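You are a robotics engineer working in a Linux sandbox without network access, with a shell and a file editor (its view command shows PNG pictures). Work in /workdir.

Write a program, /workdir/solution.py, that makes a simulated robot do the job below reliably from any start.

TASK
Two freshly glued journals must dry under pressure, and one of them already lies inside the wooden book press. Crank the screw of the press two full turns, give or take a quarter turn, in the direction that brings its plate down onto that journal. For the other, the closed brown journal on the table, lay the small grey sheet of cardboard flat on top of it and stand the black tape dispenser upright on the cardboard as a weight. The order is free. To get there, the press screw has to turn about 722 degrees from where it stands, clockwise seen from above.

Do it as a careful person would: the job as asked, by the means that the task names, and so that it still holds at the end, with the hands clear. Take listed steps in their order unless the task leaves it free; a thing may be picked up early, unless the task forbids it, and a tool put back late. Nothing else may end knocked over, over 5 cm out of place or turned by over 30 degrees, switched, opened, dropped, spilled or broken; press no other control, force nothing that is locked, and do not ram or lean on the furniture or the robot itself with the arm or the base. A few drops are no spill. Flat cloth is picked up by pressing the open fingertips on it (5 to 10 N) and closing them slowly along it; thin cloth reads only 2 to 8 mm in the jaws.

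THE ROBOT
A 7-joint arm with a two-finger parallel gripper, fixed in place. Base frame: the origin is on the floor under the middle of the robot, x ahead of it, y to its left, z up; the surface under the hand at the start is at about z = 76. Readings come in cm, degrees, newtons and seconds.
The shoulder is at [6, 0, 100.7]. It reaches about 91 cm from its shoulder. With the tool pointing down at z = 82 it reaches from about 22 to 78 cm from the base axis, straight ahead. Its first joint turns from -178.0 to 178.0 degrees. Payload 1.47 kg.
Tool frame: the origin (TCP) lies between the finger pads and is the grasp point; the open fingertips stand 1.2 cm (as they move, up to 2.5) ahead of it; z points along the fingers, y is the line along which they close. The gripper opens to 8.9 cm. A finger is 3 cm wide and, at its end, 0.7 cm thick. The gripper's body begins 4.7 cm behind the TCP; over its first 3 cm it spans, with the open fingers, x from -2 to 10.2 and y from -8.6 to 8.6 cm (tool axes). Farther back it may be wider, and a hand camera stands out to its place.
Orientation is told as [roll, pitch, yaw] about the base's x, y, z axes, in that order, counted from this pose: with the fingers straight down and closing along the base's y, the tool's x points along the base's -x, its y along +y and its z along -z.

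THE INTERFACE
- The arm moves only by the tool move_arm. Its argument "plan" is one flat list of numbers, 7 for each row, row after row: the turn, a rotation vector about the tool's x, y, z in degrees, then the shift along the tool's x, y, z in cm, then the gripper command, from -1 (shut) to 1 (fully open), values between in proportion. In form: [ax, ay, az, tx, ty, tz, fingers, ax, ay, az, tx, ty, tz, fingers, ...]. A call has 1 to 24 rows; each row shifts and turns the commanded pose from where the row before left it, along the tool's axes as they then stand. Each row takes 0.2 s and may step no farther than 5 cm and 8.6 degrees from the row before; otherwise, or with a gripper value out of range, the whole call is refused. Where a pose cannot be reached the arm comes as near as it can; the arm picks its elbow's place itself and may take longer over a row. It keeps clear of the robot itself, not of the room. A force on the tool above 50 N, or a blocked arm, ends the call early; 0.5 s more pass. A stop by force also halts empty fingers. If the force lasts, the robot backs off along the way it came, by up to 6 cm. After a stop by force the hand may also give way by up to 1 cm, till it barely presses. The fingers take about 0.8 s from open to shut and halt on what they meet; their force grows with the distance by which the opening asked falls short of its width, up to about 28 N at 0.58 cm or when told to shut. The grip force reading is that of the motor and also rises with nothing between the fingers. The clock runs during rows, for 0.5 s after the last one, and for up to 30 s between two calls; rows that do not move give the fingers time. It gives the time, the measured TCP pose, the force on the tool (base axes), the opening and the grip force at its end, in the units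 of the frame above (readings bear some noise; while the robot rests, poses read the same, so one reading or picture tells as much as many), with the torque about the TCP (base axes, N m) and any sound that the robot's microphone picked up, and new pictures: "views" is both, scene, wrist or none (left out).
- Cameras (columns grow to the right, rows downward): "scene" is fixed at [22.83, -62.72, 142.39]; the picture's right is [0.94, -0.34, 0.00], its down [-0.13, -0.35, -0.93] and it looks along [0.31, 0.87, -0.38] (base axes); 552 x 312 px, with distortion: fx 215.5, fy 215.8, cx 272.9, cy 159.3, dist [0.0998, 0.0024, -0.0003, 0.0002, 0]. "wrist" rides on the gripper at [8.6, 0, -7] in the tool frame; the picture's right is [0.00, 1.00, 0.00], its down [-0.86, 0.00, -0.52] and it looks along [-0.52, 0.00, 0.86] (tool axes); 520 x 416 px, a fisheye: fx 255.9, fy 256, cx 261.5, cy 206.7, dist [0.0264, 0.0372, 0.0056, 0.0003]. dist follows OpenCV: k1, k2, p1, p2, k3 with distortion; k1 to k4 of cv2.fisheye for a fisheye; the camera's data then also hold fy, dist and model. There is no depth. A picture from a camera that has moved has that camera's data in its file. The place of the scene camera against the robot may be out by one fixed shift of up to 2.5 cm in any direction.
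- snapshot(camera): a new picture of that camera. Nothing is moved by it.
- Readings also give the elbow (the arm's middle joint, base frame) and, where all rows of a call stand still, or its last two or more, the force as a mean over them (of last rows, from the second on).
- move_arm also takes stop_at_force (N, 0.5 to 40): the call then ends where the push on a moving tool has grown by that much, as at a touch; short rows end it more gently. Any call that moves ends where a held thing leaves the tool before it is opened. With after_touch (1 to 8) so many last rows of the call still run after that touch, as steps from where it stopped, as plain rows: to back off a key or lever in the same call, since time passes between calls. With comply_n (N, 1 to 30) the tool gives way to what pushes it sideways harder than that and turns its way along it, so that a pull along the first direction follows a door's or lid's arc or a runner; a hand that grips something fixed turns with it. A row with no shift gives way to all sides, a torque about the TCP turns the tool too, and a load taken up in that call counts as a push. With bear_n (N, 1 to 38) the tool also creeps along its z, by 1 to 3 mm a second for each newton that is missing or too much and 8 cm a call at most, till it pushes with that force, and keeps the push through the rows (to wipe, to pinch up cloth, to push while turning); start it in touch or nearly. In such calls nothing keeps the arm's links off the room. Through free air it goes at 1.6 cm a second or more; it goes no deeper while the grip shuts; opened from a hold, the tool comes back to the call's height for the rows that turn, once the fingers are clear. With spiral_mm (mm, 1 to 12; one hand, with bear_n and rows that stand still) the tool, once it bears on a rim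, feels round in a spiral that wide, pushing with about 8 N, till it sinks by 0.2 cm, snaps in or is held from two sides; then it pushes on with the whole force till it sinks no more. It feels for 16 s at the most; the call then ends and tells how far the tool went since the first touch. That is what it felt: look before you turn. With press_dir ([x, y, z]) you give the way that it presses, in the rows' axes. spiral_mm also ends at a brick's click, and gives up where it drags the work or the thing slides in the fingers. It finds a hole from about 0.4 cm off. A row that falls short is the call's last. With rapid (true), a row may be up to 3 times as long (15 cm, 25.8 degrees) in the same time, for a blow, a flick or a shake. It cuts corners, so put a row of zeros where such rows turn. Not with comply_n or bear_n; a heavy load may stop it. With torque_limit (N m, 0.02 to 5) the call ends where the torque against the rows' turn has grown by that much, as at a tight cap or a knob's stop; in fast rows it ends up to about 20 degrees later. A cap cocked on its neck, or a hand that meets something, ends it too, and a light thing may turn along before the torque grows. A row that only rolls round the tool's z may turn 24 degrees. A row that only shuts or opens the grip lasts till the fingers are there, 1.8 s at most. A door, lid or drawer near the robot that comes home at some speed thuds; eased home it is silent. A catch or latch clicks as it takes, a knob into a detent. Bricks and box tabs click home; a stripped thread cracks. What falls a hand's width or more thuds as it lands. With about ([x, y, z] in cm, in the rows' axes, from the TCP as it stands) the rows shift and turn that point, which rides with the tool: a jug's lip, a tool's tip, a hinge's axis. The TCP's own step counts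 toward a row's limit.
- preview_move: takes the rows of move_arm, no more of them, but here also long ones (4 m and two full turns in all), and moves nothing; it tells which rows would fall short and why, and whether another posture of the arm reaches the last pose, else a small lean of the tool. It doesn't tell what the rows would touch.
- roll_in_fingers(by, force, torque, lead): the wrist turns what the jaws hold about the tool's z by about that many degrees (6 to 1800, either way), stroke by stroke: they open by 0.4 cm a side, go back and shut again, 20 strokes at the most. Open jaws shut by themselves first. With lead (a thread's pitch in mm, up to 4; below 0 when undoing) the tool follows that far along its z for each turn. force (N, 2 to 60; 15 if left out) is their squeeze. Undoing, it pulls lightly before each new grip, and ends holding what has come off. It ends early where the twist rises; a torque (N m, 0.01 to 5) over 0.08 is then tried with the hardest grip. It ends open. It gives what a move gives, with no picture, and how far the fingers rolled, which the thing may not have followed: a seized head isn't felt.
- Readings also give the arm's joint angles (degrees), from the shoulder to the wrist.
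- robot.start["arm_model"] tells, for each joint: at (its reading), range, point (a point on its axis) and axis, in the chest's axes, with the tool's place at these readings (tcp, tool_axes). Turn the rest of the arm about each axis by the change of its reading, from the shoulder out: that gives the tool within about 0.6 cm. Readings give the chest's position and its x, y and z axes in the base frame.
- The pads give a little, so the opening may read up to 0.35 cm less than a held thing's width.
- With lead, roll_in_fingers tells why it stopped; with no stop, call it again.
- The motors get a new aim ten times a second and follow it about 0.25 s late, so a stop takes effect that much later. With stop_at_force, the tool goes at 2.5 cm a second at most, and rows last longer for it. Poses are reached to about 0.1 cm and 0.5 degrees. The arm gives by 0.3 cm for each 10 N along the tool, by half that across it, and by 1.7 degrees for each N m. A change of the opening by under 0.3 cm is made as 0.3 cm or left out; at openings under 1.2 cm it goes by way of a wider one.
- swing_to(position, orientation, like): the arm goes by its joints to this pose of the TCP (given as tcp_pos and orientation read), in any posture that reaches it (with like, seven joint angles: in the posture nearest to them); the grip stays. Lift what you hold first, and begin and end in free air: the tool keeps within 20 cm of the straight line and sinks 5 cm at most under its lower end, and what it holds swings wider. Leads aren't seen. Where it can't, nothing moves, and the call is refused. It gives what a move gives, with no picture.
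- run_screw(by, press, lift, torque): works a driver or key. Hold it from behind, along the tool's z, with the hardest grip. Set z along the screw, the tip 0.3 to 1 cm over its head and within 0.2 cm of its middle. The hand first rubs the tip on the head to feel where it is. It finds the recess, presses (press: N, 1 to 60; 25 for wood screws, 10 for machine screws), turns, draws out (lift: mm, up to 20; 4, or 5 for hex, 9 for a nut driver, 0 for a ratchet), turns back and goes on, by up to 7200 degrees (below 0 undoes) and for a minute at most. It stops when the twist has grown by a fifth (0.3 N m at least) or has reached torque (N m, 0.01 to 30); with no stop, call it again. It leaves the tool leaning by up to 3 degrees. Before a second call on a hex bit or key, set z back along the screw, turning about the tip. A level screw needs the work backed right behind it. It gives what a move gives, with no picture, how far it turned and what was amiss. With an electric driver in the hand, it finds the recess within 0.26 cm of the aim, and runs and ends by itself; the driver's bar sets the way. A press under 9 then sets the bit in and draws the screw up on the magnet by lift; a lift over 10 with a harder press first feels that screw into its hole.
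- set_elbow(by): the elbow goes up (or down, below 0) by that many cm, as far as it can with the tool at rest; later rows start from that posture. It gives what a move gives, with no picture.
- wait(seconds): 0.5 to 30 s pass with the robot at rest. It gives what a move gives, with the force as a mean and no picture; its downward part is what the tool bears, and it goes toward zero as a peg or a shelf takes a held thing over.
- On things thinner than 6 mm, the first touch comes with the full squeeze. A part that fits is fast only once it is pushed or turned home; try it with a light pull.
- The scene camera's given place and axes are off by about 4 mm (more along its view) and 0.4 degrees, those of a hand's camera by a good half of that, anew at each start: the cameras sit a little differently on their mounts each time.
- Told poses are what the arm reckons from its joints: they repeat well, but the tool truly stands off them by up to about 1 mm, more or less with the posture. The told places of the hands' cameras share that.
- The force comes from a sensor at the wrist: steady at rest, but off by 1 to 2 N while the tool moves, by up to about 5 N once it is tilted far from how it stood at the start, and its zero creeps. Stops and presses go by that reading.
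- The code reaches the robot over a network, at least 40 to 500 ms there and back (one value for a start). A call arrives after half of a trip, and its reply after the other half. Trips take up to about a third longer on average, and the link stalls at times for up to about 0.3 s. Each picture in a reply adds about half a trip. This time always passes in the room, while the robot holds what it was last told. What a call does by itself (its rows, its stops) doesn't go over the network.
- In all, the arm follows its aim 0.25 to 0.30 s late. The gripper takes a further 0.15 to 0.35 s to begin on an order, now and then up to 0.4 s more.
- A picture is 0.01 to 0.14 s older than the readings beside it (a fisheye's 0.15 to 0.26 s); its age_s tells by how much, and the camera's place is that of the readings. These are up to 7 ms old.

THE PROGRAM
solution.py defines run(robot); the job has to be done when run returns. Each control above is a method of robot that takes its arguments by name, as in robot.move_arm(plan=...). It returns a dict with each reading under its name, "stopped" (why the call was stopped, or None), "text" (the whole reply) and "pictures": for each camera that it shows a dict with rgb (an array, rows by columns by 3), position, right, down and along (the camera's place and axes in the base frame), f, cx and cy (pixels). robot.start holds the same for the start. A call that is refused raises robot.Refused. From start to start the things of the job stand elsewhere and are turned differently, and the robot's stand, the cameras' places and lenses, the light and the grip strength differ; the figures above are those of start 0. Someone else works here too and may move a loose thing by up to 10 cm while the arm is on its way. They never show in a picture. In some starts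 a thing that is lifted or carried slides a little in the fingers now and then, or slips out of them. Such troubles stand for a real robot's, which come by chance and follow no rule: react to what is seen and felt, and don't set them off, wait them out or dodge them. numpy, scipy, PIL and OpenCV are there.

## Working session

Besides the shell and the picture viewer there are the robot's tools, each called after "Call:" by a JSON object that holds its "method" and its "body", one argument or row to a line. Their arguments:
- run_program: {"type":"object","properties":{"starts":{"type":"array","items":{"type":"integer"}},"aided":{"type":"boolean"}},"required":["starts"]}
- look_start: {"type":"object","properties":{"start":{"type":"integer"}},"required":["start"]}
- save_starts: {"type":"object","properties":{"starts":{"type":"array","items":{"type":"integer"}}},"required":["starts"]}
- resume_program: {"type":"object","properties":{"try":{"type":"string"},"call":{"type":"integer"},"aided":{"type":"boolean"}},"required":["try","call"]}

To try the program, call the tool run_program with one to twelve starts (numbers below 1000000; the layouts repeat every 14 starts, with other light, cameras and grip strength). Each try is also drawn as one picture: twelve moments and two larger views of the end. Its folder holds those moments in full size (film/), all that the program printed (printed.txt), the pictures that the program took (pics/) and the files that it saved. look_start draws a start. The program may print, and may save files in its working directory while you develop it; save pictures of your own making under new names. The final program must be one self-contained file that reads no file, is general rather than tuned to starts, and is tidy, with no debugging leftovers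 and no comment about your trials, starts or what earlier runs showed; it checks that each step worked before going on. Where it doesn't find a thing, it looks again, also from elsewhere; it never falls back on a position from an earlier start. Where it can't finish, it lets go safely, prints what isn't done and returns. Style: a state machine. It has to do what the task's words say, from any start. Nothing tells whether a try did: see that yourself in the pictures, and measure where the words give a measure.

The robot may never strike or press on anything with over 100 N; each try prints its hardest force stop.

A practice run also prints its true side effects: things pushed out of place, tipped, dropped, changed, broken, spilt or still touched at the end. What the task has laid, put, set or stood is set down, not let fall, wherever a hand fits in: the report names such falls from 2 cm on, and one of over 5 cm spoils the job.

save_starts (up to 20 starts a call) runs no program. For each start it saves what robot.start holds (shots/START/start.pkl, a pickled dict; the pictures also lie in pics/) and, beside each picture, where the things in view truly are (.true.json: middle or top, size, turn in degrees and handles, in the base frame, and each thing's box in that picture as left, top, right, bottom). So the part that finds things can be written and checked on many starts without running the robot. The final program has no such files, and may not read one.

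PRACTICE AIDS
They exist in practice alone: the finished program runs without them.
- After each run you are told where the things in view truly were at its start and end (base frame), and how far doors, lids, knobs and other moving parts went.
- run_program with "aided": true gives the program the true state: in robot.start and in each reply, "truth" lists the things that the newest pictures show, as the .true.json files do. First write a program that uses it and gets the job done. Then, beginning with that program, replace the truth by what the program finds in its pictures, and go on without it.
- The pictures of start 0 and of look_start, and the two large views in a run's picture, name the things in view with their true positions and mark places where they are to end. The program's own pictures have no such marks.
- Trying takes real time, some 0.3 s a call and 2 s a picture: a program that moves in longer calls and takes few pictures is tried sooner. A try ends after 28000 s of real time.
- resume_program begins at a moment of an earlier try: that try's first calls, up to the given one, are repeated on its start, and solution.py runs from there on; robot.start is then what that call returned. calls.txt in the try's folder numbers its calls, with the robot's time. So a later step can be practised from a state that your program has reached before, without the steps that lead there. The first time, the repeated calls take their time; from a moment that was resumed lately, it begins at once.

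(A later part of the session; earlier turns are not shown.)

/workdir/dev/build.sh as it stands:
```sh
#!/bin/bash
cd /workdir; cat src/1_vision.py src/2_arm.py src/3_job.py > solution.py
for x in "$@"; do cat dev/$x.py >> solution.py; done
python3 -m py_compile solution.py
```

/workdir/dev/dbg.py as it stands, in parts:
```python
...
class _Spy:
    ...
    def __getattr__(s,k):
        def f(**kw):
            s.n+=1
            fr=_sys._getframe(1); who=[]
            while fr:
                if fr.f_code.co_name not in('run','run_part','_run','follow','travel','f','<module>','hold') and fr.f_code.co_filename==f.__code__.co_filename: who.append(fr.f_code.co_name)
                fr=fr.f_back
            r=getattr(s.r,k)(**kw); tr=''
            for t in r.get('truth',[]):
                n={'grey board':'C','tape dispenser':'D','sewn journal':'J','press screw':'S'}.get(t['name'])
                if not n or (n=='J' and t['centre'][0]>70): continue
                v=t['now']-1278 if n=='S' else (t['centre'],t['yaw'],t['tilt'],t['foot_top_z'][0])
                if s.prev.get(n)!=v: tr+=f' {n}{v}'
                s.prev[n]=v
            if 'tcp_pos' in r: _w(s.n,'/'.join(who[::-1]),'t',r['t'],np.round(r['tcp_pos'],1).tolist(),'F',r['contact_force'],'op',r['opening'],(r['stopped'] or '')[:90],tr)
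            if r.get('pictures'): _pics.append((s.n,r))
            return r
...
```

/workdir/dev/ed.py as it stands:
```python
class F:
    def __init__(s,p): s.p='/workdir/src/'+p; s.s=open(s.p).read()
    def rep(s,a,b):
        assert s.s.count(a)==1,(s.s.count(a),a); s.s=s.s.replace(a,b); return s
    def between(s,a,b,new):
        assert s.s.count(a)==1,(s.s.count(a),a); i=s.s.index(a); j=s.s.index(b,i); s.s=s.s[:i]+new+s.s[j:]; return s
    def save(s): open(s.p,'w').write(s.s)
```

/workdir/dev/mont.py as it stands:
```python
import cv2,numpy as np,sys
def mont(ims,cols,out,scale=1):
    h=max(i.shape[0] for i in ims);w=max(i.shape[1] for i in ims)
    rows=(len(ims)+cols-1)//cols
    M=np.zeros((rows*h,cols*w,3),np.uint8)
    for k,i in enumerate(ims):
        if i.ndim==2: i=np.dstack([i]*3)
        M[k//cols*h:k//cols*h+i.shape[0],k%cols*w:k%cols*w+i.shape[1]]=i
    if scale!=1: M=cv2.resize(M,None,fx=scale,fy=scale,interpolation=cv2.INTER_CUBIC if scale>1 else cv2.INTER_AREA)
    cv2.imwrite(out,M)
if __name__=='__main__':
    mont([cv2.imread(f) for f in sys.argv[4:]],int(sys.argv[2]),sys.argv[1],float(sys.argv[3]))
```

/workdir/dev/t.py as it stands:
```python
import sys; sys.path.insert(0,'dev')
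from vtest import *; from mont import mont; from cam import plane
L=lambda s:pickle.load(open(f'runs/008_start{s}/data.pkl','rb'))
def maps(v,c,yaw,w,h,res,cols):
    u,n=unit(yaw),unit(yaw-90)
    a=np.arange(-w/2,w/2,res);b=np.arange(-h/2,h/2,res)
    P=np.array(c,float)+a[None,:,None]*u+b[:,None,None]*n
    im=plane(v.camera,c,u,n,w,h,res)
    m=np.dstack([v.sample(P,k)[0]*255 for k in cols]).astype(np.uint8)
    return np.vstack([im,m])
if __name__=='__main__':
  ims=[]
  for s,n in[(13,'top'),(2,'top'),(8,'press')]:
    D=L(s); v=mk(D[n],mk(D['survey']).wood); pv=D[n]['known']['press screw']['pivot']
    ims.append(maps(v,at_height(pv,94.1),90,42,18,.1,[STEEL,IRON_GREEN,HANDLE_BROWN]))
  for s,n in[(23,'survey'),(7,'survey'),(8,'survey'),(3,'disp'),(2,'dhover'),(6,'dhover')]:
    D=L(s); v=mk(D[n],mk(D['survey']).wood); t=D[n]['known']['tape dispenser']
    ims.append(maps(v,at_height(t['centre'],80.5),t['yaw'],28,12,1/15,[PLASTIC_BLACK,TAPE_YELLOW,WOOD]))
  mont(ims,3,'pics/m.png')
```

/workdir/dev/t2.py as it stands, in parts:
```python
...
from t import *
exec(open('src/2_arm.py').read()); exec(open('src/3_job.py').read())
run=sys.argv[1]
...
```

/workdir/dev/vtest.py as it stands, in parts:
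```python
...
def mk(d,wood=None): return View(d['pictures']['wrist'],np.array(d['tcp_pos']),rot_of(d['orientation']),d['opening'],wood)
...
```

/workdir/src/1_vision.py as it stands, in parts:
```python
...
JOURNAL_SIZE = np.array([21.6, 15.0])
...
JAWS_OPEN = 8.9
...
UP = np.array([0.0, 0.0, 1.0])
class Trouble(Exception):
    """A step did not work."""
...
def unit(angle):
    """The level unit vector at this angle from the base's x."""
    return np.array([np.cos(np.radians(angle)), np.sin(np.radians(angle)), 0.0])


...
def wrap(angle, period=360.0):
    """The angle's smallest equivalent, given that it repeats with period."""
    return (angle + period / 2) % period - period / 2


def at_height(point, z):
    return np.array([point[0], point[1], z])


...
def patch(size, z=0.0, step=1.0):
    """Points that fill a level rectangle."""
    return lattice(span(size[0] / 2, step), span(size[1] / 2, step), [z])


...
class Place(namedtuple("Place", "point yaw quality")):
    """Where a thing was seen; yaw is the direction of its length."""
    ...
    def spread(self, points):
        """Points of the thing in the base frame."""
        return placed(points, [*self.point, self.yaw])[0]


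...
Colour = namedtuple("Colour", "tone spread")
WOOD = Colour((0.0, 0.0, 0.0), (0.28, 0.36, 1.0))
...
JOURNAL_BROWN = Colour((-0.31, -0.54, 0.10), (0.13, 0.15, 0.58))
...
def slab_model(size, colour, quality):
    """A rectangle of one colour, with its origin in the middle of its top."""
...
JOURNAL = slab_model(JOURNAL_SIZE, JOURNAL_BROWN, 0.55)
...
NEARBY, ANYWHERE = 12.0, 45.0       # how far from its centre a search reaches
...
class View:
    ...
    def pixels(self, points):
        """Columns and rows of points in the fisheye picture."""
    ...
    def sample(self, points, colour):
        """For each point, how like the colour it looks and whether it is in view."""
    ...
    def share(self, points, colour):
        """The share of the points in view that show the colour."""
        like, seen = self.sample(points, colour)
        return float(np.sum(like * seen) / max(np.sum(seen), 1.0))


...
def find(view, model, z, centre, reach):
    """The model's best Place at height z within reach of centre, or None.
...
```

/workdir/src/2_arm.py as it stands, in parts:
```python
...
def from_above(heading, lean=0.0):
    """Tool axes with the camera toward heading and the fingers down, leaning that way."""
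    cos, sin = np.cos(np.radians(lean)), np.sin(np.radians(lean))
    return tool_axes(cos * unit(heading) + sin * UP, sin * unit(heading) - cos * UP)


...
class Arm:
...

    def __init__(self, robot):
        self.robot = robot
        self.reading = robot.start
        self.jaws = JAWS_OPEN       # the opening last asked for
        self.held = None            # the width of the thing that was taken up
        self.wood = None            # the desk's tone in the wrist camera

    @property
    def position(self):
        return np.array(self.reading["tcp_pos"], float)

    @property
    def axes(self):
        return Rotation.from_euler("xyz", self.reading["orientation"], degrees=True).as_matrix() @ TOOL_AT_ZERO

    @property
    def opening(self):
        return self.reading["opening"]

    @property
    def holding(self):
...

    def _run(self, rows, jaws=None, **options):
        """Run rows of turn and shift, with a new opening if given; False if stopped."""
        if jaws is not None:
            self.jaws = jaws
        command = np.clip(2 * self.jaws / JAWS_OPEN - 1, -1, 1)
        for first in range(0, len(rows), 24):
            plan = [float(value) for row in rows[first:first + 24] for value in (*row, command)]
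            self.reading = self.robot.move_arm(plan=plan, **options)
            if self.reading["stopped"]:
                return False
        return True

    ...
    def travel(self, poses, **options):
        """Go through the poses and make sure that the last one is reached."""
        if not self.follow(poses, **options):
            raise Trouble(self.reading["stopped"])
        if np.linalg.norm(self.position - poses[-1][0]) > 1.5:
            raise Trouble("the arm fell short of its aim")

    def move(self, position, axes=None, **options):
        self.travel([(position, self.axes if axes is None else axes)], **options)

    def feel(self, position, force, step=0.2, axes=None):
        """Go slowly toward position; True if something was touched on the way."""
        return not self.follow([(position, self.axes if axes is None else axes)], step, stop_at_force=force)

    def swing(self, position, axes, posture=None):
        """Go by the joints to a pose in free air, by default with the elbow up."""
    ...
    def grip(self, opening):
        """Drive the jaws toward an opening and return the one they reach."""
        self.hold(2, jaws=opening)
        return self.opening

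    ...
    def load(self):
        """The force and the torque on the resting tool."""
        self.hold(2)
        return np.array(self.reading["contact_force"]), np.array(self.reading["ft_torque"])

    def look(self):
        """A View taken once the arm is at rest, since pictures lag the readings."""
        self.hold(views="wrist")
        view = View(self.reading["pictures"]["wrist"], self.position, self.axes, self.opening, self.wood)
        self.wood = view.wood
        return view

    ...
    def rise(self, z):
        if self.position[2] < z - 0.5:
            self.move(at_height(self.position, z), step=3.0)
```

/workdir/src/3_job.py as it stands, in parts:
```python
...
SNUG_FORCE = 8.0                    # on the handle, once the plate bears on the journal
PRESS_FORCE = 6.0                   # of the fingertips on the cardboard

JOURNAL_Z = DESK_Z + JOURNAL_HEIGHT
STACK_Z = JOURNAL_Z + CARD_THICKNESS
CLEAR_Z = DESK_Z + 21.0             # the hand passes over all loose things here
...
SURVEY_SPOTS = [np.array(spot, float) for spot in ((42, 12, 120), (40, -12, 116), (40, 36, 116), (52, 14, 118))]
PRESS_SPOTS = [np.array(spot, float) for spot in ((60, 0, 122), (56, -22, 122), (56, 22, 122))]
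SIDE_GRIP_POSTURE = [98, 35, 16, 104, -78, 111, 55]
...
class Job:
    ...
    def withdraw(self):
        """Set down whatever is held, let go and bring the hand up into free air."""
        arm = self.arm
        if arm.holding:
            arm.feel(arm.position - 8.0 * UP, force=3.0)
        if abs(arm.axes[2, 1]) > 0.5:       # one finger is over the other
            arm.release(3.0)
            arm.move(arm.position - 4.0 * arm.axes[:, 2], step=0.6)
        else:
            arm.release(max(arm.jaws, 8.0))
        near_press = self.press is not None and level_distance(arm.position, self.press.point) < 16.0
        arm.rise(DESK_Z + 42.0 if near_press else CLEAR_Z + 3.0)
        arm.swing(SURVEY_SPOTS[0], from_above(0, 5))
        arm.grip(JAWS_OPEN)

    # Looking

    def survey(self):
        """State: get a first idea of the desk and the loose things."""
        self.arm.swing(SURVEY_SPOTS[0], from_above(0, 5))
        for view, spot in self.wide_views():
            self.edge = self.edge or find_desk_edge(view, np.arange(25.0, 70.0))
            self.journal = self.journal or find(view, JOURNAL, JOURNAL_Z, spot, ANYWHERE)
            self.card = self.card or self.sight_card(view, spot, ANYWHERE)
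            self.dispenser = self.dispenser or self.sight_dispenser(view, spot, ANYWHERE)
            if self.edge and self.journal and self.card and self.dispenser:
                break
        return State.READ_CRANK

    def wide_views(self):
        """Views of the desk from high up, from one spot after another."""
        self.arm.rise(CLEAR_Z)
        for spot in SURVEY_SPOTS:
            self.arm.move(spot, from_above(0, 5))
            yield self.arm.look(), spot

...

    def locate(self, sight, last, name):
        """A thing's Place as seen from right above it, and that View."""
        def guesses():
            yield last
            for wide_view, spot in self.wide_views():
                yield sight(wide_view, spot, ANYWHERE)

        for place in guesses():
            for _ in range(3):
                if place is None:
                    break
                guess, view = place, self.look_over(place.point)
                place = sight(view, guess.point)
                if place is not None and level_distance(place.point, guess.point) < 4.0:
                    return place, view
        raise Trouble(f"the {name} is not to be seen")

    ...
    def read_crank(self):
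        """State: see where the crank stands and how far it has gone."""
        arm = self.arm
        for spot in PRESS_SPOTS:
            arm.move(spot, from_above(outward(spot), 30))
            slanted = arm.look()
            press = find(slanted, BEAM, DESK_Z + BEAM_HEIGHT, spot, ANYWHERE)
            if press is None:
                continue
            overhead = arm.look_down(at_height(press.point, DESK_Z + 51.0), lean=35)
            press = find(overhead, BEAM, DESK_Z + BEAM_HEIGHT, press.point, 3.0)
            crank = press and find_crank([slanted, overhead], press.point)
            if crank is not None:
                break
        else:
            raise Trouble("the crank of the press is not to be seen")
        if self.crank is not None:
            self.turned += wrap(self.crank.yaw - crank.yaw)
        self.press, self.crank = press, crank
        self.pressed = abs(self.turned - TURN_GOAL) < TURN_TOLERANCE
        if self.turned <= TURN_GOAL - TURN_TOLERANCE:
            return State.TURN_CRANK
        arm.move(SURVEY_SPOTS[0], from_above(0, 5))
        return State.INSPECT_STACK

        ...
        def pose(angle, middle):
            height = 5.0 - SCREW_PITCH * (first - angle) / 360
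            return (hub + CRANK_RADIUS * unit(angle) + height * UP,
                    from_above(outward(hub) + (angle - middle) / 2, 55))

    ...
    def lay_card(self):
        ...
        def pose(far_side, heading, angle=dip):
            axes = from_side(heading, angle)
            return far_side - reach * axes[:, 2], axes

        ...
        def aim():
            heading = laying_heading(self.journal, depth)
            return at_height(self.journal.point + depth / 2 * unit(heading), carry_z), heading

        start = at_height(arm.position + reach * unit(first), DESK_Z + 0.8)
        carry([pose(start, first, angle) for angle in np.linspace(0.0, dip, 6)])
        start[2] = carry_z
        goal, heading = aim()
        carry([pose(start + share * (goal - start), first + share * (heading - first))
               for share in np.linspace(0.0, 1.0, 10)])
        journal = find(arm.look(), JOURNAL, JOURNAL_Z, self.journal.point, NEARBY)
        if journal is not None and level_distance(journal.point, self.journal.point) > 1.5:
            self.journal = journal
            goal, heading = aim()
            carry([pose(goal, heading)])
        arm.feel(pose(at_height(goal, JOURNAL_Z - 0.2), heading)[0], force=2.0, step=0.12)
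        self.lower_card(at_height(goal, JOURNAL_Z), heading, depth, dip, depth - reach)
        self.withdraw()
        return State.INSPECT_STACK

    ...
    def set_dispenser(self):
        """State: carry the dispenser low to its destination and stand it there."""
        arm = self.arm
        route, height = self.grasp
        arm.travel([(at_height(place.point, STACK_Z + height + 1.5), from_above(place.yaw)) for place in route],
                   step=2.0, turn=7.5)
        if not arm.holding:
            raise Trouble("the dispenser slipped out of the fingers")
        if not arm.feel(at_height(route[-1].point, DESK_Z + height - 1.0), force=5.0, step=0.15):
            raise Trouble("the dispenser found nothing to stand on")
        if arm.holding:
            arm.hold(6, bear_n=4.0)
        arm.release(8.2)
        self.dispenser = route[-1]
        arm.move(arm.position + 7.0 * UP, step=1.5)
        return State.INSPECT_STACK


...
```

View /workdir/runs/011_start4/film.png

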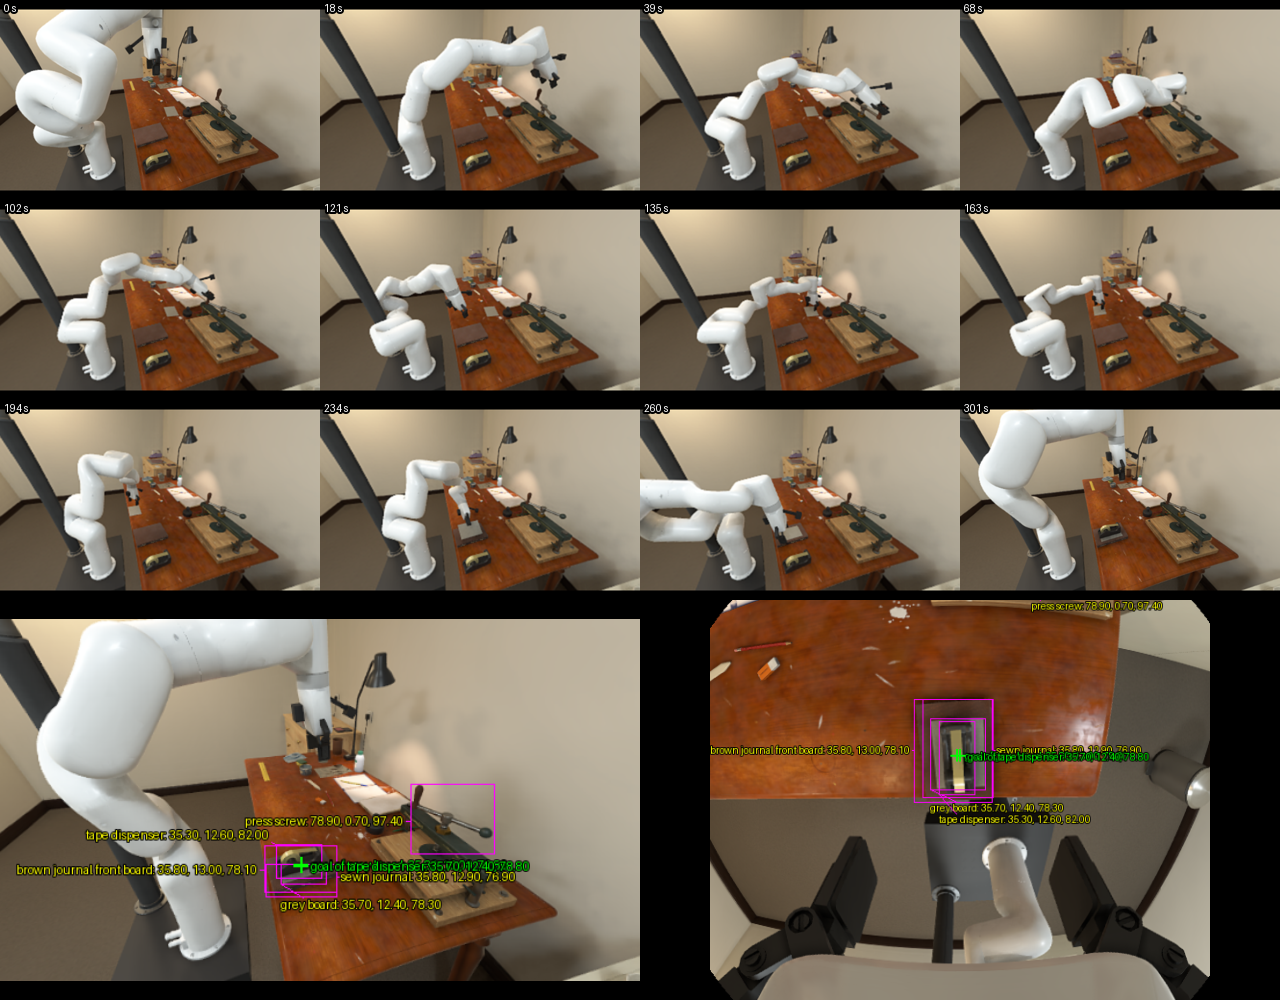

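```bash
cd /workdir && cat > dev/j.py <<'E'
import sys,pickle,numpy as np
for run in sys.argv[1:]:
    print(run)
    for n,r in pickle.load(open(f'runs/{run}/pics.pkl','rb')):
        print(' ',n,np.round(r['tcp_pos']).astype(int),np.round(r['orientation']).astype(int),np.round(r['joint angles']).astype(int),np.round(r['elbow']).astype(int))
E
python3 dev/j.py 011_start4 011_start5; python3 - <<'E'
import pickle
d=pickle.load(open('/workdir/shots/0/start.pkl','rb'))
print([j['range'] for j in d['arm_model']['joints']] if 'joints' in d['arm_model'] else d['arm_model'])
E
```

```text
011_start4
  3 [ 42  12 120] [   0    5 -180] [ 21 -18  -1  98  -2  96  20] [  2  -2 130]
  5 [ 60   0 122] [   0   30 -180] [ 14  -8 -13  95  -2  63   2] [  7  -1 130]
  7 [ 76  -1 116] [  0  35 180] [ 10  21 -13  72   7  52  -4] [ 21   1 126]
  35 [ 60   0 122] [  0  30 180] [ 116   15 -127   96   18   64  -12] [  8   6 130]
  37 [ 76   0 116] [  0  35 180] [ 141  -30 -123   71  -34   58   16] [ 22  -7 125]
  40 [30 11 99] [   0   15 -157] [ 118   98 -142  153   59  112  -60] [ -5  27 101]
  42 [56 32 99] [   0   15 -147] [  89   82 -114   96   90  102  -41] [ 11  29 107]
  44 [41 37 99] [   0   15 -134] [ 112   88 -121  115   86  107  -48] [ -1  29 104]
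  47 [62 36 85] [   0    0 -158] [  70   87 -101   67   92  101  -19] [ 21  26 103]
  50 [62 36 78] [   0    0 -158] [ 72  93 -97  70  95  95 -20] [ 20  26 100]
  52 [34 46 77] [   0    0 -153] [120 100 -99 106  97 100 -12] [-4 28 97]
  56 [31 41 99] [   0   15 -122] [ 119  102 -131  121   94  123  -51] [-5 28 98]
  58 [31 41 99] [   0   15 -121] [ 119  102 -131  121   94  123  -51] [-5 28 98]
  60 [29 41 99] [   0   15 -119] [ 119  106 -134  123   96  128  -51] [-5 27 96]
  63 [34 46 85] [   0    0 -153] [ 116   99 -110  104   95  111  -12] [-2 28 98]
  66 [34 46 78] [   0    0 -153] [ 119  102 -100  106   99  103  -11] [-4 28 96]
  68 [31 47 77] [   0    0 -150] [ 122  113 -108  109  108  113   -9] [-4 26 91]
  77 [30 11 99] [   0   15 -156] [ 25 -59  -1 161  -1  63   1] [-14 -10 120]
  79 [28 41 99] [   0   15 -118] [ 44 -13  17 131   6  46  -4] [  4   0 130]
  81 [27 41 99] [   0   15 -117] [ 44 -13  18 131   6  47  -4] [  4   0 130]
  84 [30 47 85] [   0    0 -150] [ 45  20  20 113  -9  48  39] [ 15  11 127]
  87 [30 47 78] [   0    0 -150] [ 47  28  17 115 -13  38  42] [ 17  14 124]
  89 [31 47 78] [   0    0 -149] [ 46  29  17 113 -13  39  41] [ 18  14 124]
  91 [26 47 78] [   0    0 -150] [ 49  26  18 118 -13  38  46] [ 16  14 125]
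  95 [22 39 99] [   0   15 -113] [ 49 -23  17 139  10  48  -7] [  0  -4 130]
  99 [15 47 89] [ 90   0 -90] [ 96  39  16 111 -78 108  62] [  2  22 120]
  105 [36 17 84] [  66    0 -177] [ 54  30   1 115 -35  95  69] [ 17  15 124]
  117 [30 10 99] [   0   15 -156] [ 25 -59  -1 161  -1  64   1] [-14 -10 120]
  119 [28 -7 99] [  0  15 163] [ -2 -69 -10 163 -13  71  13] [-19   0 116]
  122 [35 -9 87] [   0    0 -174] [  9 -27 -26 157 -16  48 -11] [ -2  -4 129]
  137 [30 11 99] [   0   15 -157] [ 35 -60  -8 161 -10  64   9] [-12 -14 120]
011_start5
  3 [ 42  12 120] [   0    5 -180] [ 20 -18   0  97  -2  96  19] [  2  -1 130]
  5 [ 60   0 122] [  0  30 180] [ 13  -8 -12  96  -2  62   2] [  7  -1 130]
  7 [ 76  -1 116] [  0  35 180] [  9  21 -12  72   6  52  -3] [ 21   1 126]
  35 [ 60   0 122] [  0  30 180] [ 110   17 -123   95   21   65  -14] [  8   7 130]
  37 [ 76  -1 116] [  0  35 180] [ 139  -32 -119   71  -38   58   18] [ 22  -8 124]
  40 [30  6 99] [   0   15 -167] [ 117   94 -143  155   54  105  -56] [ -4  28 103]
  42 [51 35 99] [   0   15 -142] [  98   81 -113  102   86  100  -43] [  7  29 108]
  44 [40 38 99] [   0   15 -132] [ 117   84 -118  115   84  103  -48] [ -3  28 106]
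  47 [56 40 85] [  0   0 141] [  81   86 -100   75   89  101   45] [ 16  28 103]
  50 [56 39 78] [  0   0 141] [ 82  93 -96  78  94  95  44] [ 15  28 100]
  52 [31 47 77] [   0    0 -149] [ 122  112 -108  108  107  112  -10] [-4 26 91]
  59 [31  6 99] [   0   15 -167] [ 19 -63  -4 162  -5  66   5] [-16  -8 119]
  61 [28 41 99] [   0   15 -118] [ 44 -12  17 130   5  47  -4] [  4   0 130]
  63 [28 41 99] [   0   15 -117] [ 44 -12  17 130   6  47  -4] [  4   0 130]
  66 [31 47 85] [   0    0 -151] [ 45  21  19 112  -9  49  40] [ 15  12 126]
  69 [31 47 78] [   0    0 -151] [ 49  29  14 114 -11  39  41] [ 17  15 124]
  71 [31 47 77] [   0    0 -150] [ 48  29  14 113 -11  39  40] [ 17  15 124]
  73 [27 47 77] [   0    0 -150] [ 51  26  15 118 -11  37  44] [ 16  14 125]
  77 [25 41 99] [   0   15 -114] [ 48 -16  16 133   6  47  -5] [  3  -1 130]
  81 [15 47 89] [ 90   0 -90] [ 96  38  16 112 -79 107  62] [  2  22 121]
  88 [36 12 84] [  66    0 -178] [ 51  24  -1 124 -38  90  69] [ 17  13 125]
  100 [31  6 99] [   0   15 -166] [ 19 -63  -4 162  -5  66   5] [-16  -8 119]
  102 [ 33 -12  99] [  0  15 157] [ -4 -54 -16 157 -17  61  14] [-15   0 122]
  105 [ 37 -14  87] [   0    0 -175] [  8 -19 -34 150 -14  46 -19] [  1  -4 130]
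  120 [30  6 99] [   0   15 -166] [ 27 -64 -10 162 -12  67  11] [-15 -12 118]
{'at': [23.83, -8.24, 8.71, 88.74, 1.2, 99.4, -147.31], 'range': [[-175.0, 175.0], [-116.0, 118.0], [-175.0, 175.0], [-3.0, 181.0], [-175.0, 175.0], [-95.0, 178.0], [-175.0, 175.0]], 'point': [[6.0, 0.0, 0.0], [6.0, 0.0, 0.0], [2.16, -1.7, 29.0], [6.54, 1.11, 29.74], [33.82, 18.8, 42.98], [33.82, 18.8, 42.98], [40.23, 22.89, 33.28]], 'axis': [[0.0, 0.0, 1.0], [-0.4041, 0.9147, 0.0], [-0.1311, -0.0579, 0.9897], [-0.5365, 0.8436, -0.0217], [0.8306, 0.5324, 0.1634], [-0.5395, 0.842, -0.001], [0.0006, -0.0008, -1.0]], 'slides': [False, False, False, False, False, False, False], 'tcp': [40.24, 22.88, 18.3], 'tool_axes': [[-1.0, 0.0007, -0.0006], [0.0007, 1.0, -0.0008], [0.0006, -0.0008, -1.0]]}
```

```bash
cd /workdir && grep -A1 -E "^(50|51|52|53) " runs/011_start4/log.txt | cut -c1-200; for s in 0 2 3 6; do echo; grep -E "^[0-9]+ (take_card/(feel|take)|lay_card)" runs/011_start$s/log.txt | grep -v withdraw | sed 's/the force on the tool changed by as much as was asked; the commanded po//; s/ t [0-9.]*//; s/, /,/g' | cut -c1-170; grep "find JOURNAL" runs/011_start$s/log.txt | sed -n 2,3p; done
```

```text
50 slide_card/press_card/confirm/look t 139.5 [61.6, 35.6, 77.5] F [-0.3, 0.1, 0.6] op 8.88  
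     find SHADED_CARD 76.2 12.0 ([61.7, 35.5], 80.7, 0.78)
51 slide_card/drag_card t 144.9 [33.8, 46.2, 77.5] F [0.7, -1.5, 6.7] op 8.93   C([34.1, 45.8, 76.1], 177.0, 0, 76.0)
52 slide_card/drag_card/look t 145.7 [33.8, 46.2, 77.4] F [0.9, -0.8, 6.4] op 8.93  
     find SHADED_CARD 76.2 12.0 ([34.4, 46.0], 86.4, 0.79)
53 slide_card/leave_card/move t 147.3 [33.8, 46.2, 78.6] F [-0.2, 0.2, 0.0] op 8.88  
54 take_card/locate/look_over/rise/move t 149.3 [33.9, 46.2, 97.0] F [-0.1, 0.1, -0.1] op 8.88  

76 take_card/feel [15.8,53.1,76.1] F [0.2,0.1,0.2] op 3.0  
77 take_card/take/grip [15.8,53.1,76.1] F [0.3,0.2,0.3] op 0.24  
78 lay_card/carry [16.8,53.2,81.5] F [0.5,0.0,-0.1] op 0.24   C([22.8,53.1,78.8],1.0,24,76.5)
79 lay_card/carry [29.2,28.5,84.0] F [0.4,-0.9,0.3] op 0.24   C([29.1,22.6,81.3],-89.0,24,79.0)
80 lay_card/look [29.2,28.6,84.0] F [0.4,-0.8,0.4] op 0.24  
81 lay_card/feel [29.2,28.6,82.9] F [0.5,-0.7,1.1] op 0.24 stopped in row 12:   C([29.1,22.5,80.4],-89.0,23,78.2)
82 lay_card/lower_card/release/grip [29.2,28.6,82.9] F [0.3,-1.1,0.5] op 1.48   C([29.1,22.6,80.1],-89.0,19,78.2)
83 lay_card/lower_card/move [29.1,28.0,84.0] F [0.1,-0.5,-0.1] op 3.0   C([29.0,22.3,80.2],-89.0,20,78.2)
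84 lay_card/lower_card [29.2,28.2,81.8] F [0.3,-0.7,0.4] op 3.0   C([29.0,22.3,78.3],-89.0,0,78.2)
85 lay_card/lower_card/move [29.2,31.7,81.8] F [0.7,-0.7,0.5] op 3.0  
     find JOURNAL 78.2 12.0 ([29.2, 23.4], 0.6, 0.9)
     find JOURNAL 78.2 12.0 None

75 take_card/feel [16.1,47.1,76.2] F [-0.3,-1.0,-0.5] op 3.0  
76 take_card/take/grip [16.0,47.1,76.2] F [-0.3,-1.1,-0.4] op 0.23   C([21.8,46.7,76.2],177.0,0,76.0)
77 lay_card/carry [17.0,47.1,81.1] F [0.3,-1.1,-0.5] op 0.23   C([22.5,46.7,78.7],177.0,24,76.4)
78 lay_card/carry [39.5,18.4,83.7] F [-0.3,-1.3,-1.2] op 0.23   C([40.3,12.9,81.2],99.0,24,78.9)
79 lay_card/carry [42.9,13.8,83.8] F [-0.2,-0.7,-0.7] op 0.23   C([42.7,8.1,81.1],90.0,24,78.9)
80 lay_card/look [42.9,13.8,83.8] F [-0.2,-1.3,-0.9] op 0.23   C([42.7,8.0,81.1],90.0,24,78.9)
81 lay_card/feel [42.9,13.8,82.9] F [-0.4,-1.2,-0.1] op 0.23 stopped in row 10:   C([42.8,8.0,80.4],90.0,23,78.2)
82 lay_card/lower_card/release/grip [42.9,13.8,82.8] F [-0.4,-1.4,-0.9] op 1.47   C([42.8,8.1,80.1],90.0,19,78.2)
83 lay_card/lower_card/move [43.0,13.2,83.6] F [-0.1,-1.2,-0.9] op 3.0   C([42.8,7.9,80.1],90.0,19,78.2)
84 lay_card/lower_card [43.0,13.4,81.8] F [-0.4,-0.8,-0.5] op 3.0   C([42.8,7.9,78.9],90.0,6,78.2)
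85 lay_card/lower_card/move [42.9,17.0,81.8] F [-0.2,-1.1,-0.7] op 3.0   C([42.8,7.7,78.3],90.0,0,78.2)
     find JOURNAL 78.2 12.0 ([42.9, 9.2], 0.0, 0.84)
     find JOURNAL 78.2 12.0 None

64 take_card/feel [16.3,44.0,76.2] F [-0.1,-0.2,0.1] op 3.04  
65 take_card/take/grip [16.2,44.0,76.2] F [-0.1,-0.3,0.1] op 0.23   C([24.2,44.2,76.2],90.0,0,76.0)
66 lay_card/carry [17.5,44.0,83.1] F [0.3,-0.4,-0.3] op 0.23   C([24.8,44.2,79.8],90.0,24,76.7)
67 lay_card/carry [42.4,17.3,85.8] F [0.1,0.1,0.0] op 0.23   C([44.3,9.8,82.3],12.0,24,79.1)
68 lay_card/carry [45.0,14.3,85.8] F [-0.2,-0.3,-0.5] op 0.23   C([46.0,6.7,82.3],6.0,24,79.1)
69 lay_card/look [45.0,14.3,85.8] F [-0.1,-0.4,-0.6] op 0.23  
70 lay_card/feel [45.1,14.4,84.6] F [0.1,-0.2,0.3] op 0.23 stopped in row 13:   C([46.1,6.7,81.2],6.0,23,78.2)
71 lay_card/lower_card/release/grip [45.1,14.4,84.6] F [0.2,-0.3,-0.2] op 1.47   C([46.1,6.8,80.9],6.0,21,78.2)
72 lay_card/lower_card/move [45.2,13.9,85.5] F [-0.1,0.0,-0.5] op 2.99   C([46.1,6.7,81.0],6.0,21,78.2)
73 lay_card/lower_card [45.0,14.4,81.8] F [0.0,0.4,-0.1] op 2.99   C([46.1,6.7,78.9],7.0,4,78.2)
74 lay_card/lower_card/move [44.6,17.9,81.8] F [-0.1,0.1,-0.3] op 2.99   C([46.1,6.7,78.3],7.0,0,78.2)
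     find JOURNAL 78.2 12.0 ([45.8, 7.7], 96.1, 0.87)
     find JOURNAL 78.2 12.0 None

64 take_card/feel [16.0,43.9,76.3] F [1.1,-0.4,-0.7] op 2.96  
65 take_card/take/grip [16.0,43.9,76.3] F [1.0,-0.4,-0.7] op 0.23   C([24.0,44.0,76.3],90.0,0,76.1)
66 lay_card/carry [17.1,43.9,83.0] F [0.6,-0.4,-1.0] op 0.23   C([24.4,44.1,79.8],90.0,24,76.6)
67 lay_card/carry [22.0,22.5,85.6] F [0.3,0.0,-0.4] op 0.23   C([23.9,15.4,82.3],14.0,24,79.1)
68 lay_card/carry [24.8,15.0,85.5] F [0.1,-0.1,-0.6] op 0.23   C([24.6,7.7,82.3],-4.0,24,79.1)
69 lay_card/look [24.8,15.0,85.5] F [0.1,-0.2,-0.6] op 0.23   C([24.6,7.7,82.3],-3.0,24,79.1)
70 lay_card/feel [24.8,15.1,84.4] F [0.1,-0.3,0.5] op 0.23 stopped in row 12:   C([24.6,7.8,81.3],-3.0,23,78.2)
71 lay_card/lower_card/release/grip [24.9,15.0,84.4] F [0.0,-0.1,-0.1] op 1.47   C([24.6,7.8,80.9],-4.0,21,78.2)
72 lay_card/lower_card/move [24.7,14.5,85.3] F [0.0,-0.1,-0.3] op 3.0   C([24.5,7.6,81.0],-3.0,21,78.2)
73 lay_card/lower_card [24.9,15.0,81.8] F [-0.2,0.1,-0.1] op 3.0   C([24.5,7.5,79.0],-3.0,5,78.2)
74 lay_card/lower_card/move [25.0,18.6,81.7] F [-0.3,-0.1,-0.1] op 3.0   C([24.5,7.5,78.3],-3.0,0,78.2)
     find JOURNAL 78.2 12.0 ([24.5, 8.6], 86.9, 0.84)
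     find JOURNAL 78.2 12.0 None
```

```bash
cd /workdir && python3 - <<'E'
import sys,pickle; sys.path.insert(0,'dev')
from mont import mont
ims=[]
for s,n in((0,80),(2,80),(3,69),(6,69)):
    P=dict(pickle.load(open(f'runs/011_start{s}/pics.pkl','rb')))
    ims.append(P[n]['pictures']['wrist']['rgb'][:,:,::-1])
mont(ims,4,'pics/m.png',.7)
E
```

```text
(no output)
```

View /workdir/pics/m.png

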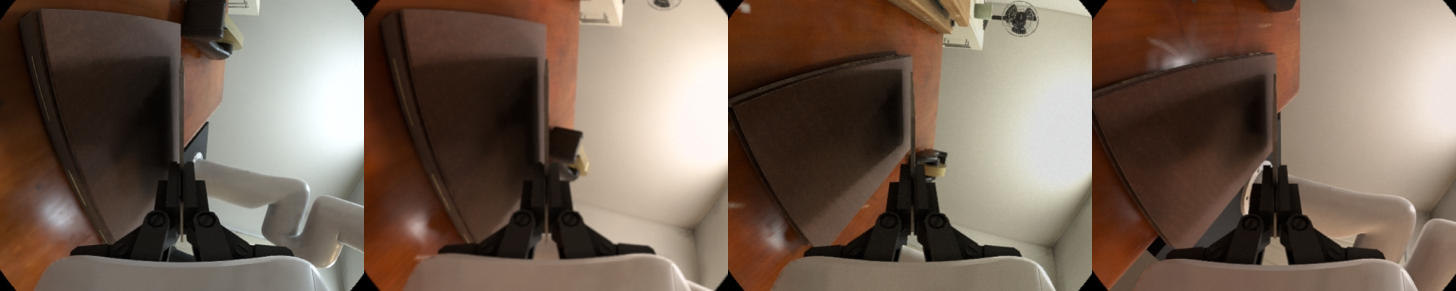

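```bash
cd /workdir && cat > dev/t3.py <<'E'
import sys; sys.path.insert(0,'dev')
from t import *
exec(open('src/2_arm.py').read()); exec(open('src/3_job.py').read())
import re
def cases(pattern,runs):
    for run in sorted(glob.glob(runs)):
        P=pickle.load(open(f'{run}/pics.pkl','rb')); w=mk(P[0][1]).wood
        ns={int(l.split()[0]) for l in open(f'{run}/log.txt') if re.search(pattern,l)}
        K={}
        for n,r in P:
            K.update({t['name']:t for t in r['truth'] if not (t['name']=='sewn journal' and t['centre'][0]>70)})
            if n in ns: yield run,n,r,mk(r,w),dict(K)
if __name__=='__main__':
  ims=[]
  for run,n,r,v,K in cases(' lay_card/look','runs/011_*'):
    J=K['sewn journal']; j=Place(at_height(J['centre'],JOURNAL_Z),J['yaw']+90,1)
    P=j.spread(patch(JOURNAL_SIZE-1)); c,rw=v.pixels(P); ok=v.sample(P,WOOD)[1]>0
    T=v.tones[rw[ok].astype(int),c[ok].astype(int)]
    print(run,*np.percentile(T,[3,50,97],axis=0).T,end=' ')
    for col in (Colour((-0.38,-0.58,-0.3),(0.25,0.22,1.3)),Colour((-0.42,-0.6,-0.4),(0.28,0.25,1.5))):
        p=find(v,slab_model(JOURNAL_SIZE,col,0),JOURNAL_Z,j.point,NEARBY)
        print('|',p.point[:2]-j.point[:2],round(wrap(p.yaw-j.yaw,180)),round(p.quality,2),end=' ')
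    print()
    ims.append(maps(v,j.point,j.yaw,34,26,.125,[WOOD,col,JOURNAL_BROWN]))
  mont(ims,7,'pics/m.png',.8)
E
python3 dev/t3.py
```

```text
runs/011_start0 [-0.54 -0.43 -0.3 ] [-0.7  -0.6  -0.49] [-1.14  0.04  0.78] | [ 3.45 -2.6 ] -89 0.42 | [ 3.45 -2.6 ] -89 0.45 
runs/011_start1 [-0.54 -0.4  -0.28] [-0.71 -0.58 -0.47] [-0.83 -0.04  1.05] | [ 3.85 -2.85] -89 0.41 | [ 3.85 -2.85] -88 0.44 
runs/011_start2 [-0.53 -0.39 -0.27] [-0.7  -0.56 -0.46] [-1.05 -0.05  0.93] | [ 3.25 -2.7 ] -88 0.37 | [ 3.15 -2.7 ] -89 0.42 
runs/011_start3 [-0.54 -0.42 -0.28] [-0.71 -0.59 -0.46] [-1.12 -0.26  0.65] | [0.15 3.15] 4 0.53 | [ 0.85 -0.55] 5 0.5 
runs/011_start4 [-0.55 -0.41 -0.29] [-0.73 -0.6  -0.47] [-0.95 -0.05  0.79] | [3.3  7.07] -89 0.38 | [3.7  1.68] -89 0.47 
runs/011_start5 [-0.53 -0.41 -0.3 ] [-0.72 -0.62 -0.5 ] [-0.72  0.13  1.32] | [-2.67  3.4 ] -2 0.34 | [-2.62 -0.78] -3 0.34 
runs/011_start6 [-0.54 -0.42 -0.29] [-0.71 -0.56 -0.48] [-0.96  0.06  0.67] | [1.6 0. ] -1 0.47 | [-0.07  0.07] 0 0.57 
```

View /workdir/pics/m.png

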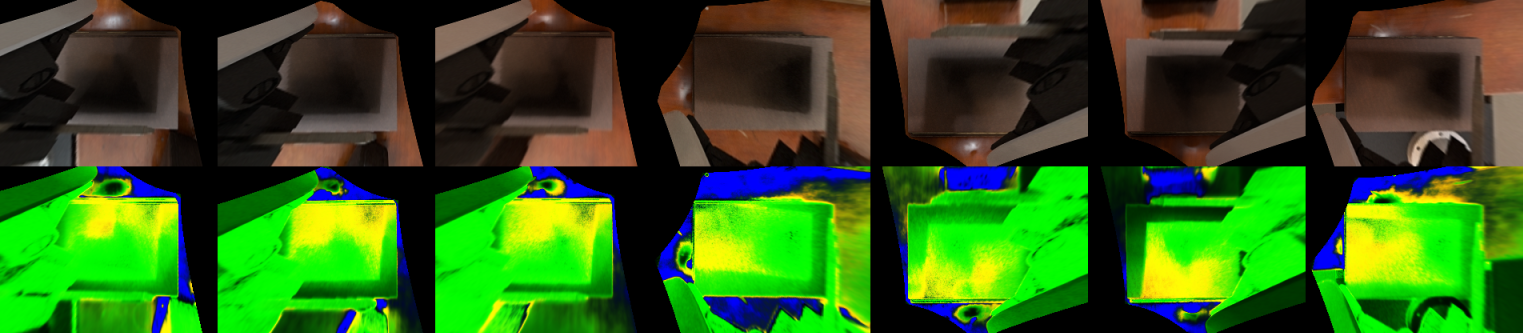

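```bash
cd /workdir && cat > /tmp/e2.py <<'E'
import sys; sys.path.insert(0,'/workdir/dev')
from ed import F
F('2_arm.py').rep('''    def _run(self''','''    @property
    def twisted(self):
        """Whether the upper arm has rolled so far that the elbow would swing out sideways."""
        return abs(self.reading["joint angles"][2]) > 50

    def _run(self''').save()
f=F('3_job.py')
f.rep('''        arm.swing(SURVEY_SPOTS[0], from_above(0, 5))
        arm.grip(JAWS_OPEN)

''','''        arm.swing(*REST)
        arm.grip(JAWS_OPEN)

    def unwind(self):
        """Bring the hand over all loose things and, by way of the resting place, the elbow up."""
        self.arm.rise(CLEAR_Z)
        if self.arm.twisted:
            self.arm.move(*REST)
            self.arm.swing(*REST)

''')
f.rep('self.arm.swing(SURVEY_SPOTS[0], from_above(0, 5))','self.arm.swing(*REST)')
f.rep('arm.move(SURVEY_SPOTS[0], from_above(0, 5))','arm.move(*REST)')
f.rep('''        self.arm.rise(CLEAR_Z)
        for spot in SURVEY_SPOTS:
            self.arm.move(spot, from_above(0, 5))''','''        self.unwind()
        for spot in SURVEY_SPOTS:
            self.arm.move(spot, SURVEY_AXES)''')
f.rep('''        self.arm.rise(CLEAR_Z)
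        return self.arm.look_down''','''        self.unwind()
        return self.arm.look_down''')
f.rep('''PRESS_SPOTS = [''','''SURVEY_AXES = from_above(0, 5)
REST = (SURVEY_SPOTS[0], SURVEY_AXES)
PRESS_SPOTS = [''')
f.rep('''        arm = self.arm
        for spot in PRESS_SPOTS:''','''        arm = self.arm
        self.unwind()
        for spot in PRESS_SPOTS:''')
f.rep('''PRESS_FORCE = 6.0                   # of the fingertips on the cardboard
''','''PRESS_FORCE = 6.0                   # of the fingertips on the cardboard
CARD_CREEP = 0.8                    # it slides ahead by this much as it is let down
''')
f.rep('self.journal.point + depth / 2 * unit(heading), carry_z)','self.journal.point + (depth / 2 - CARD_CREEP) * unit(heading), carry_z)')
f.between('''        journal = find(arm.look(), JOURNAL, JOURNAL_Z, self.journal.point, NEARBY)''','''        arm.feel(pose(at_height(goal, JOURNAL_Z - 0.2)''','''        if self.journal_has_moved():
            carry([pose(goal + 12.0 * UP, heading, 45.0)])
            self.journal = find(arm.look(), JOURNAL, JOURNAL_Z, self.journal.point, NEARBY) or self.journal
            goal, heading = aim()
            carry([pose(goal, heading)])
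''')
f.rep('''    def locate(self, sight''','''    def journal_has_moved(self):
        """Whether bare desk shows where the journal lay."""
        return self.arm.look().share(self.journal.spread(patch(JOURNAL_SIZE - 2.0, step=0.5)), WOOD) > 0.04

    def locate(self, sight''')
f.between('''        arm.travel([(at_height(place.point, STACK_Z + height + 1.5)''','''        if not arm.feel(at_height(route[-1].point''','''
        def carry(places):
            arm.travel([(at_height(place.point, STACK_Z + height + 1.5), from_above(place.yaw))
                        for place in places], step=2.0)
            if not arm.holding:
                raise Trouble("the dispenser slipped out of the fingers")

        carry(route)
        if self.journal_has_moved():
            route = route[::-1]
            carry(route)
''')
f.save()
E
python3 /tmp/e2.py && dev/build.sh dbg && cat > dev/t4.py <<'E'
import sys; sys.path.insert(0,'dev')
from t3 import *
for run,n,r,v,K in cases(sys.argv[1],sys.argv[2]):
    J=K['sewn journal']; j=Place(at_height(J['centre'],JOURNAL_Z),J['yaw']+90,1)
    P=j.spread(patch(JOURNAL_SIZE-2,step=.5))
    print(run,n,round(v.share(P,WOOD),3),*[np.array([v.share(P+d*unit(a),WOOD) for a in range(0,360,90)]) for d in (1,4,7)])
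E
python3 dev/t4.py ' lay_card/look' 'runs/011_*'
```

```text
runs/011_start0 80 0.009 [0.01 0.01 0.01 0.01] [0.07 0.07 0.01 0.03] [0.08 0.12 0.01 0.05]
runs/011_start1 69 0.012 [0.01 0.01 0.01 0.01] [0.04 0.1  0.01 0.03] [0.04 0.14 0.01 0.05]
runs/011_start2 80 0.013 [0.03 0.01 0.01 0.01] [0.04 0.08 0.01 0.01] [0.04 0.14 0.01 0.01]
runs/011_start3 69 0.01 [0.01 0.01 0.01 0.01] [0.12 0.04 0.02 0.01] [0.27 0.07 0.02 0.01]
runs/011_start4 105 0.01 [0.01 0.01 0.01 0.01] [0.04 0.06 0.01 0.06] [0.04 0.1  0.01 0.17]
runs/011_start5 88 0.009 [0.01 0.01 0.01 0.01] [0.02 0.08 0.01 0.06] [0.02 0.13 0.01 0.12]
runs/011_start6 69 0.011 [0.01 0.01 0.01 0.01] [0.07 0.06 0.01 0.01] [0.16 0.07 0.01 0.01]
```

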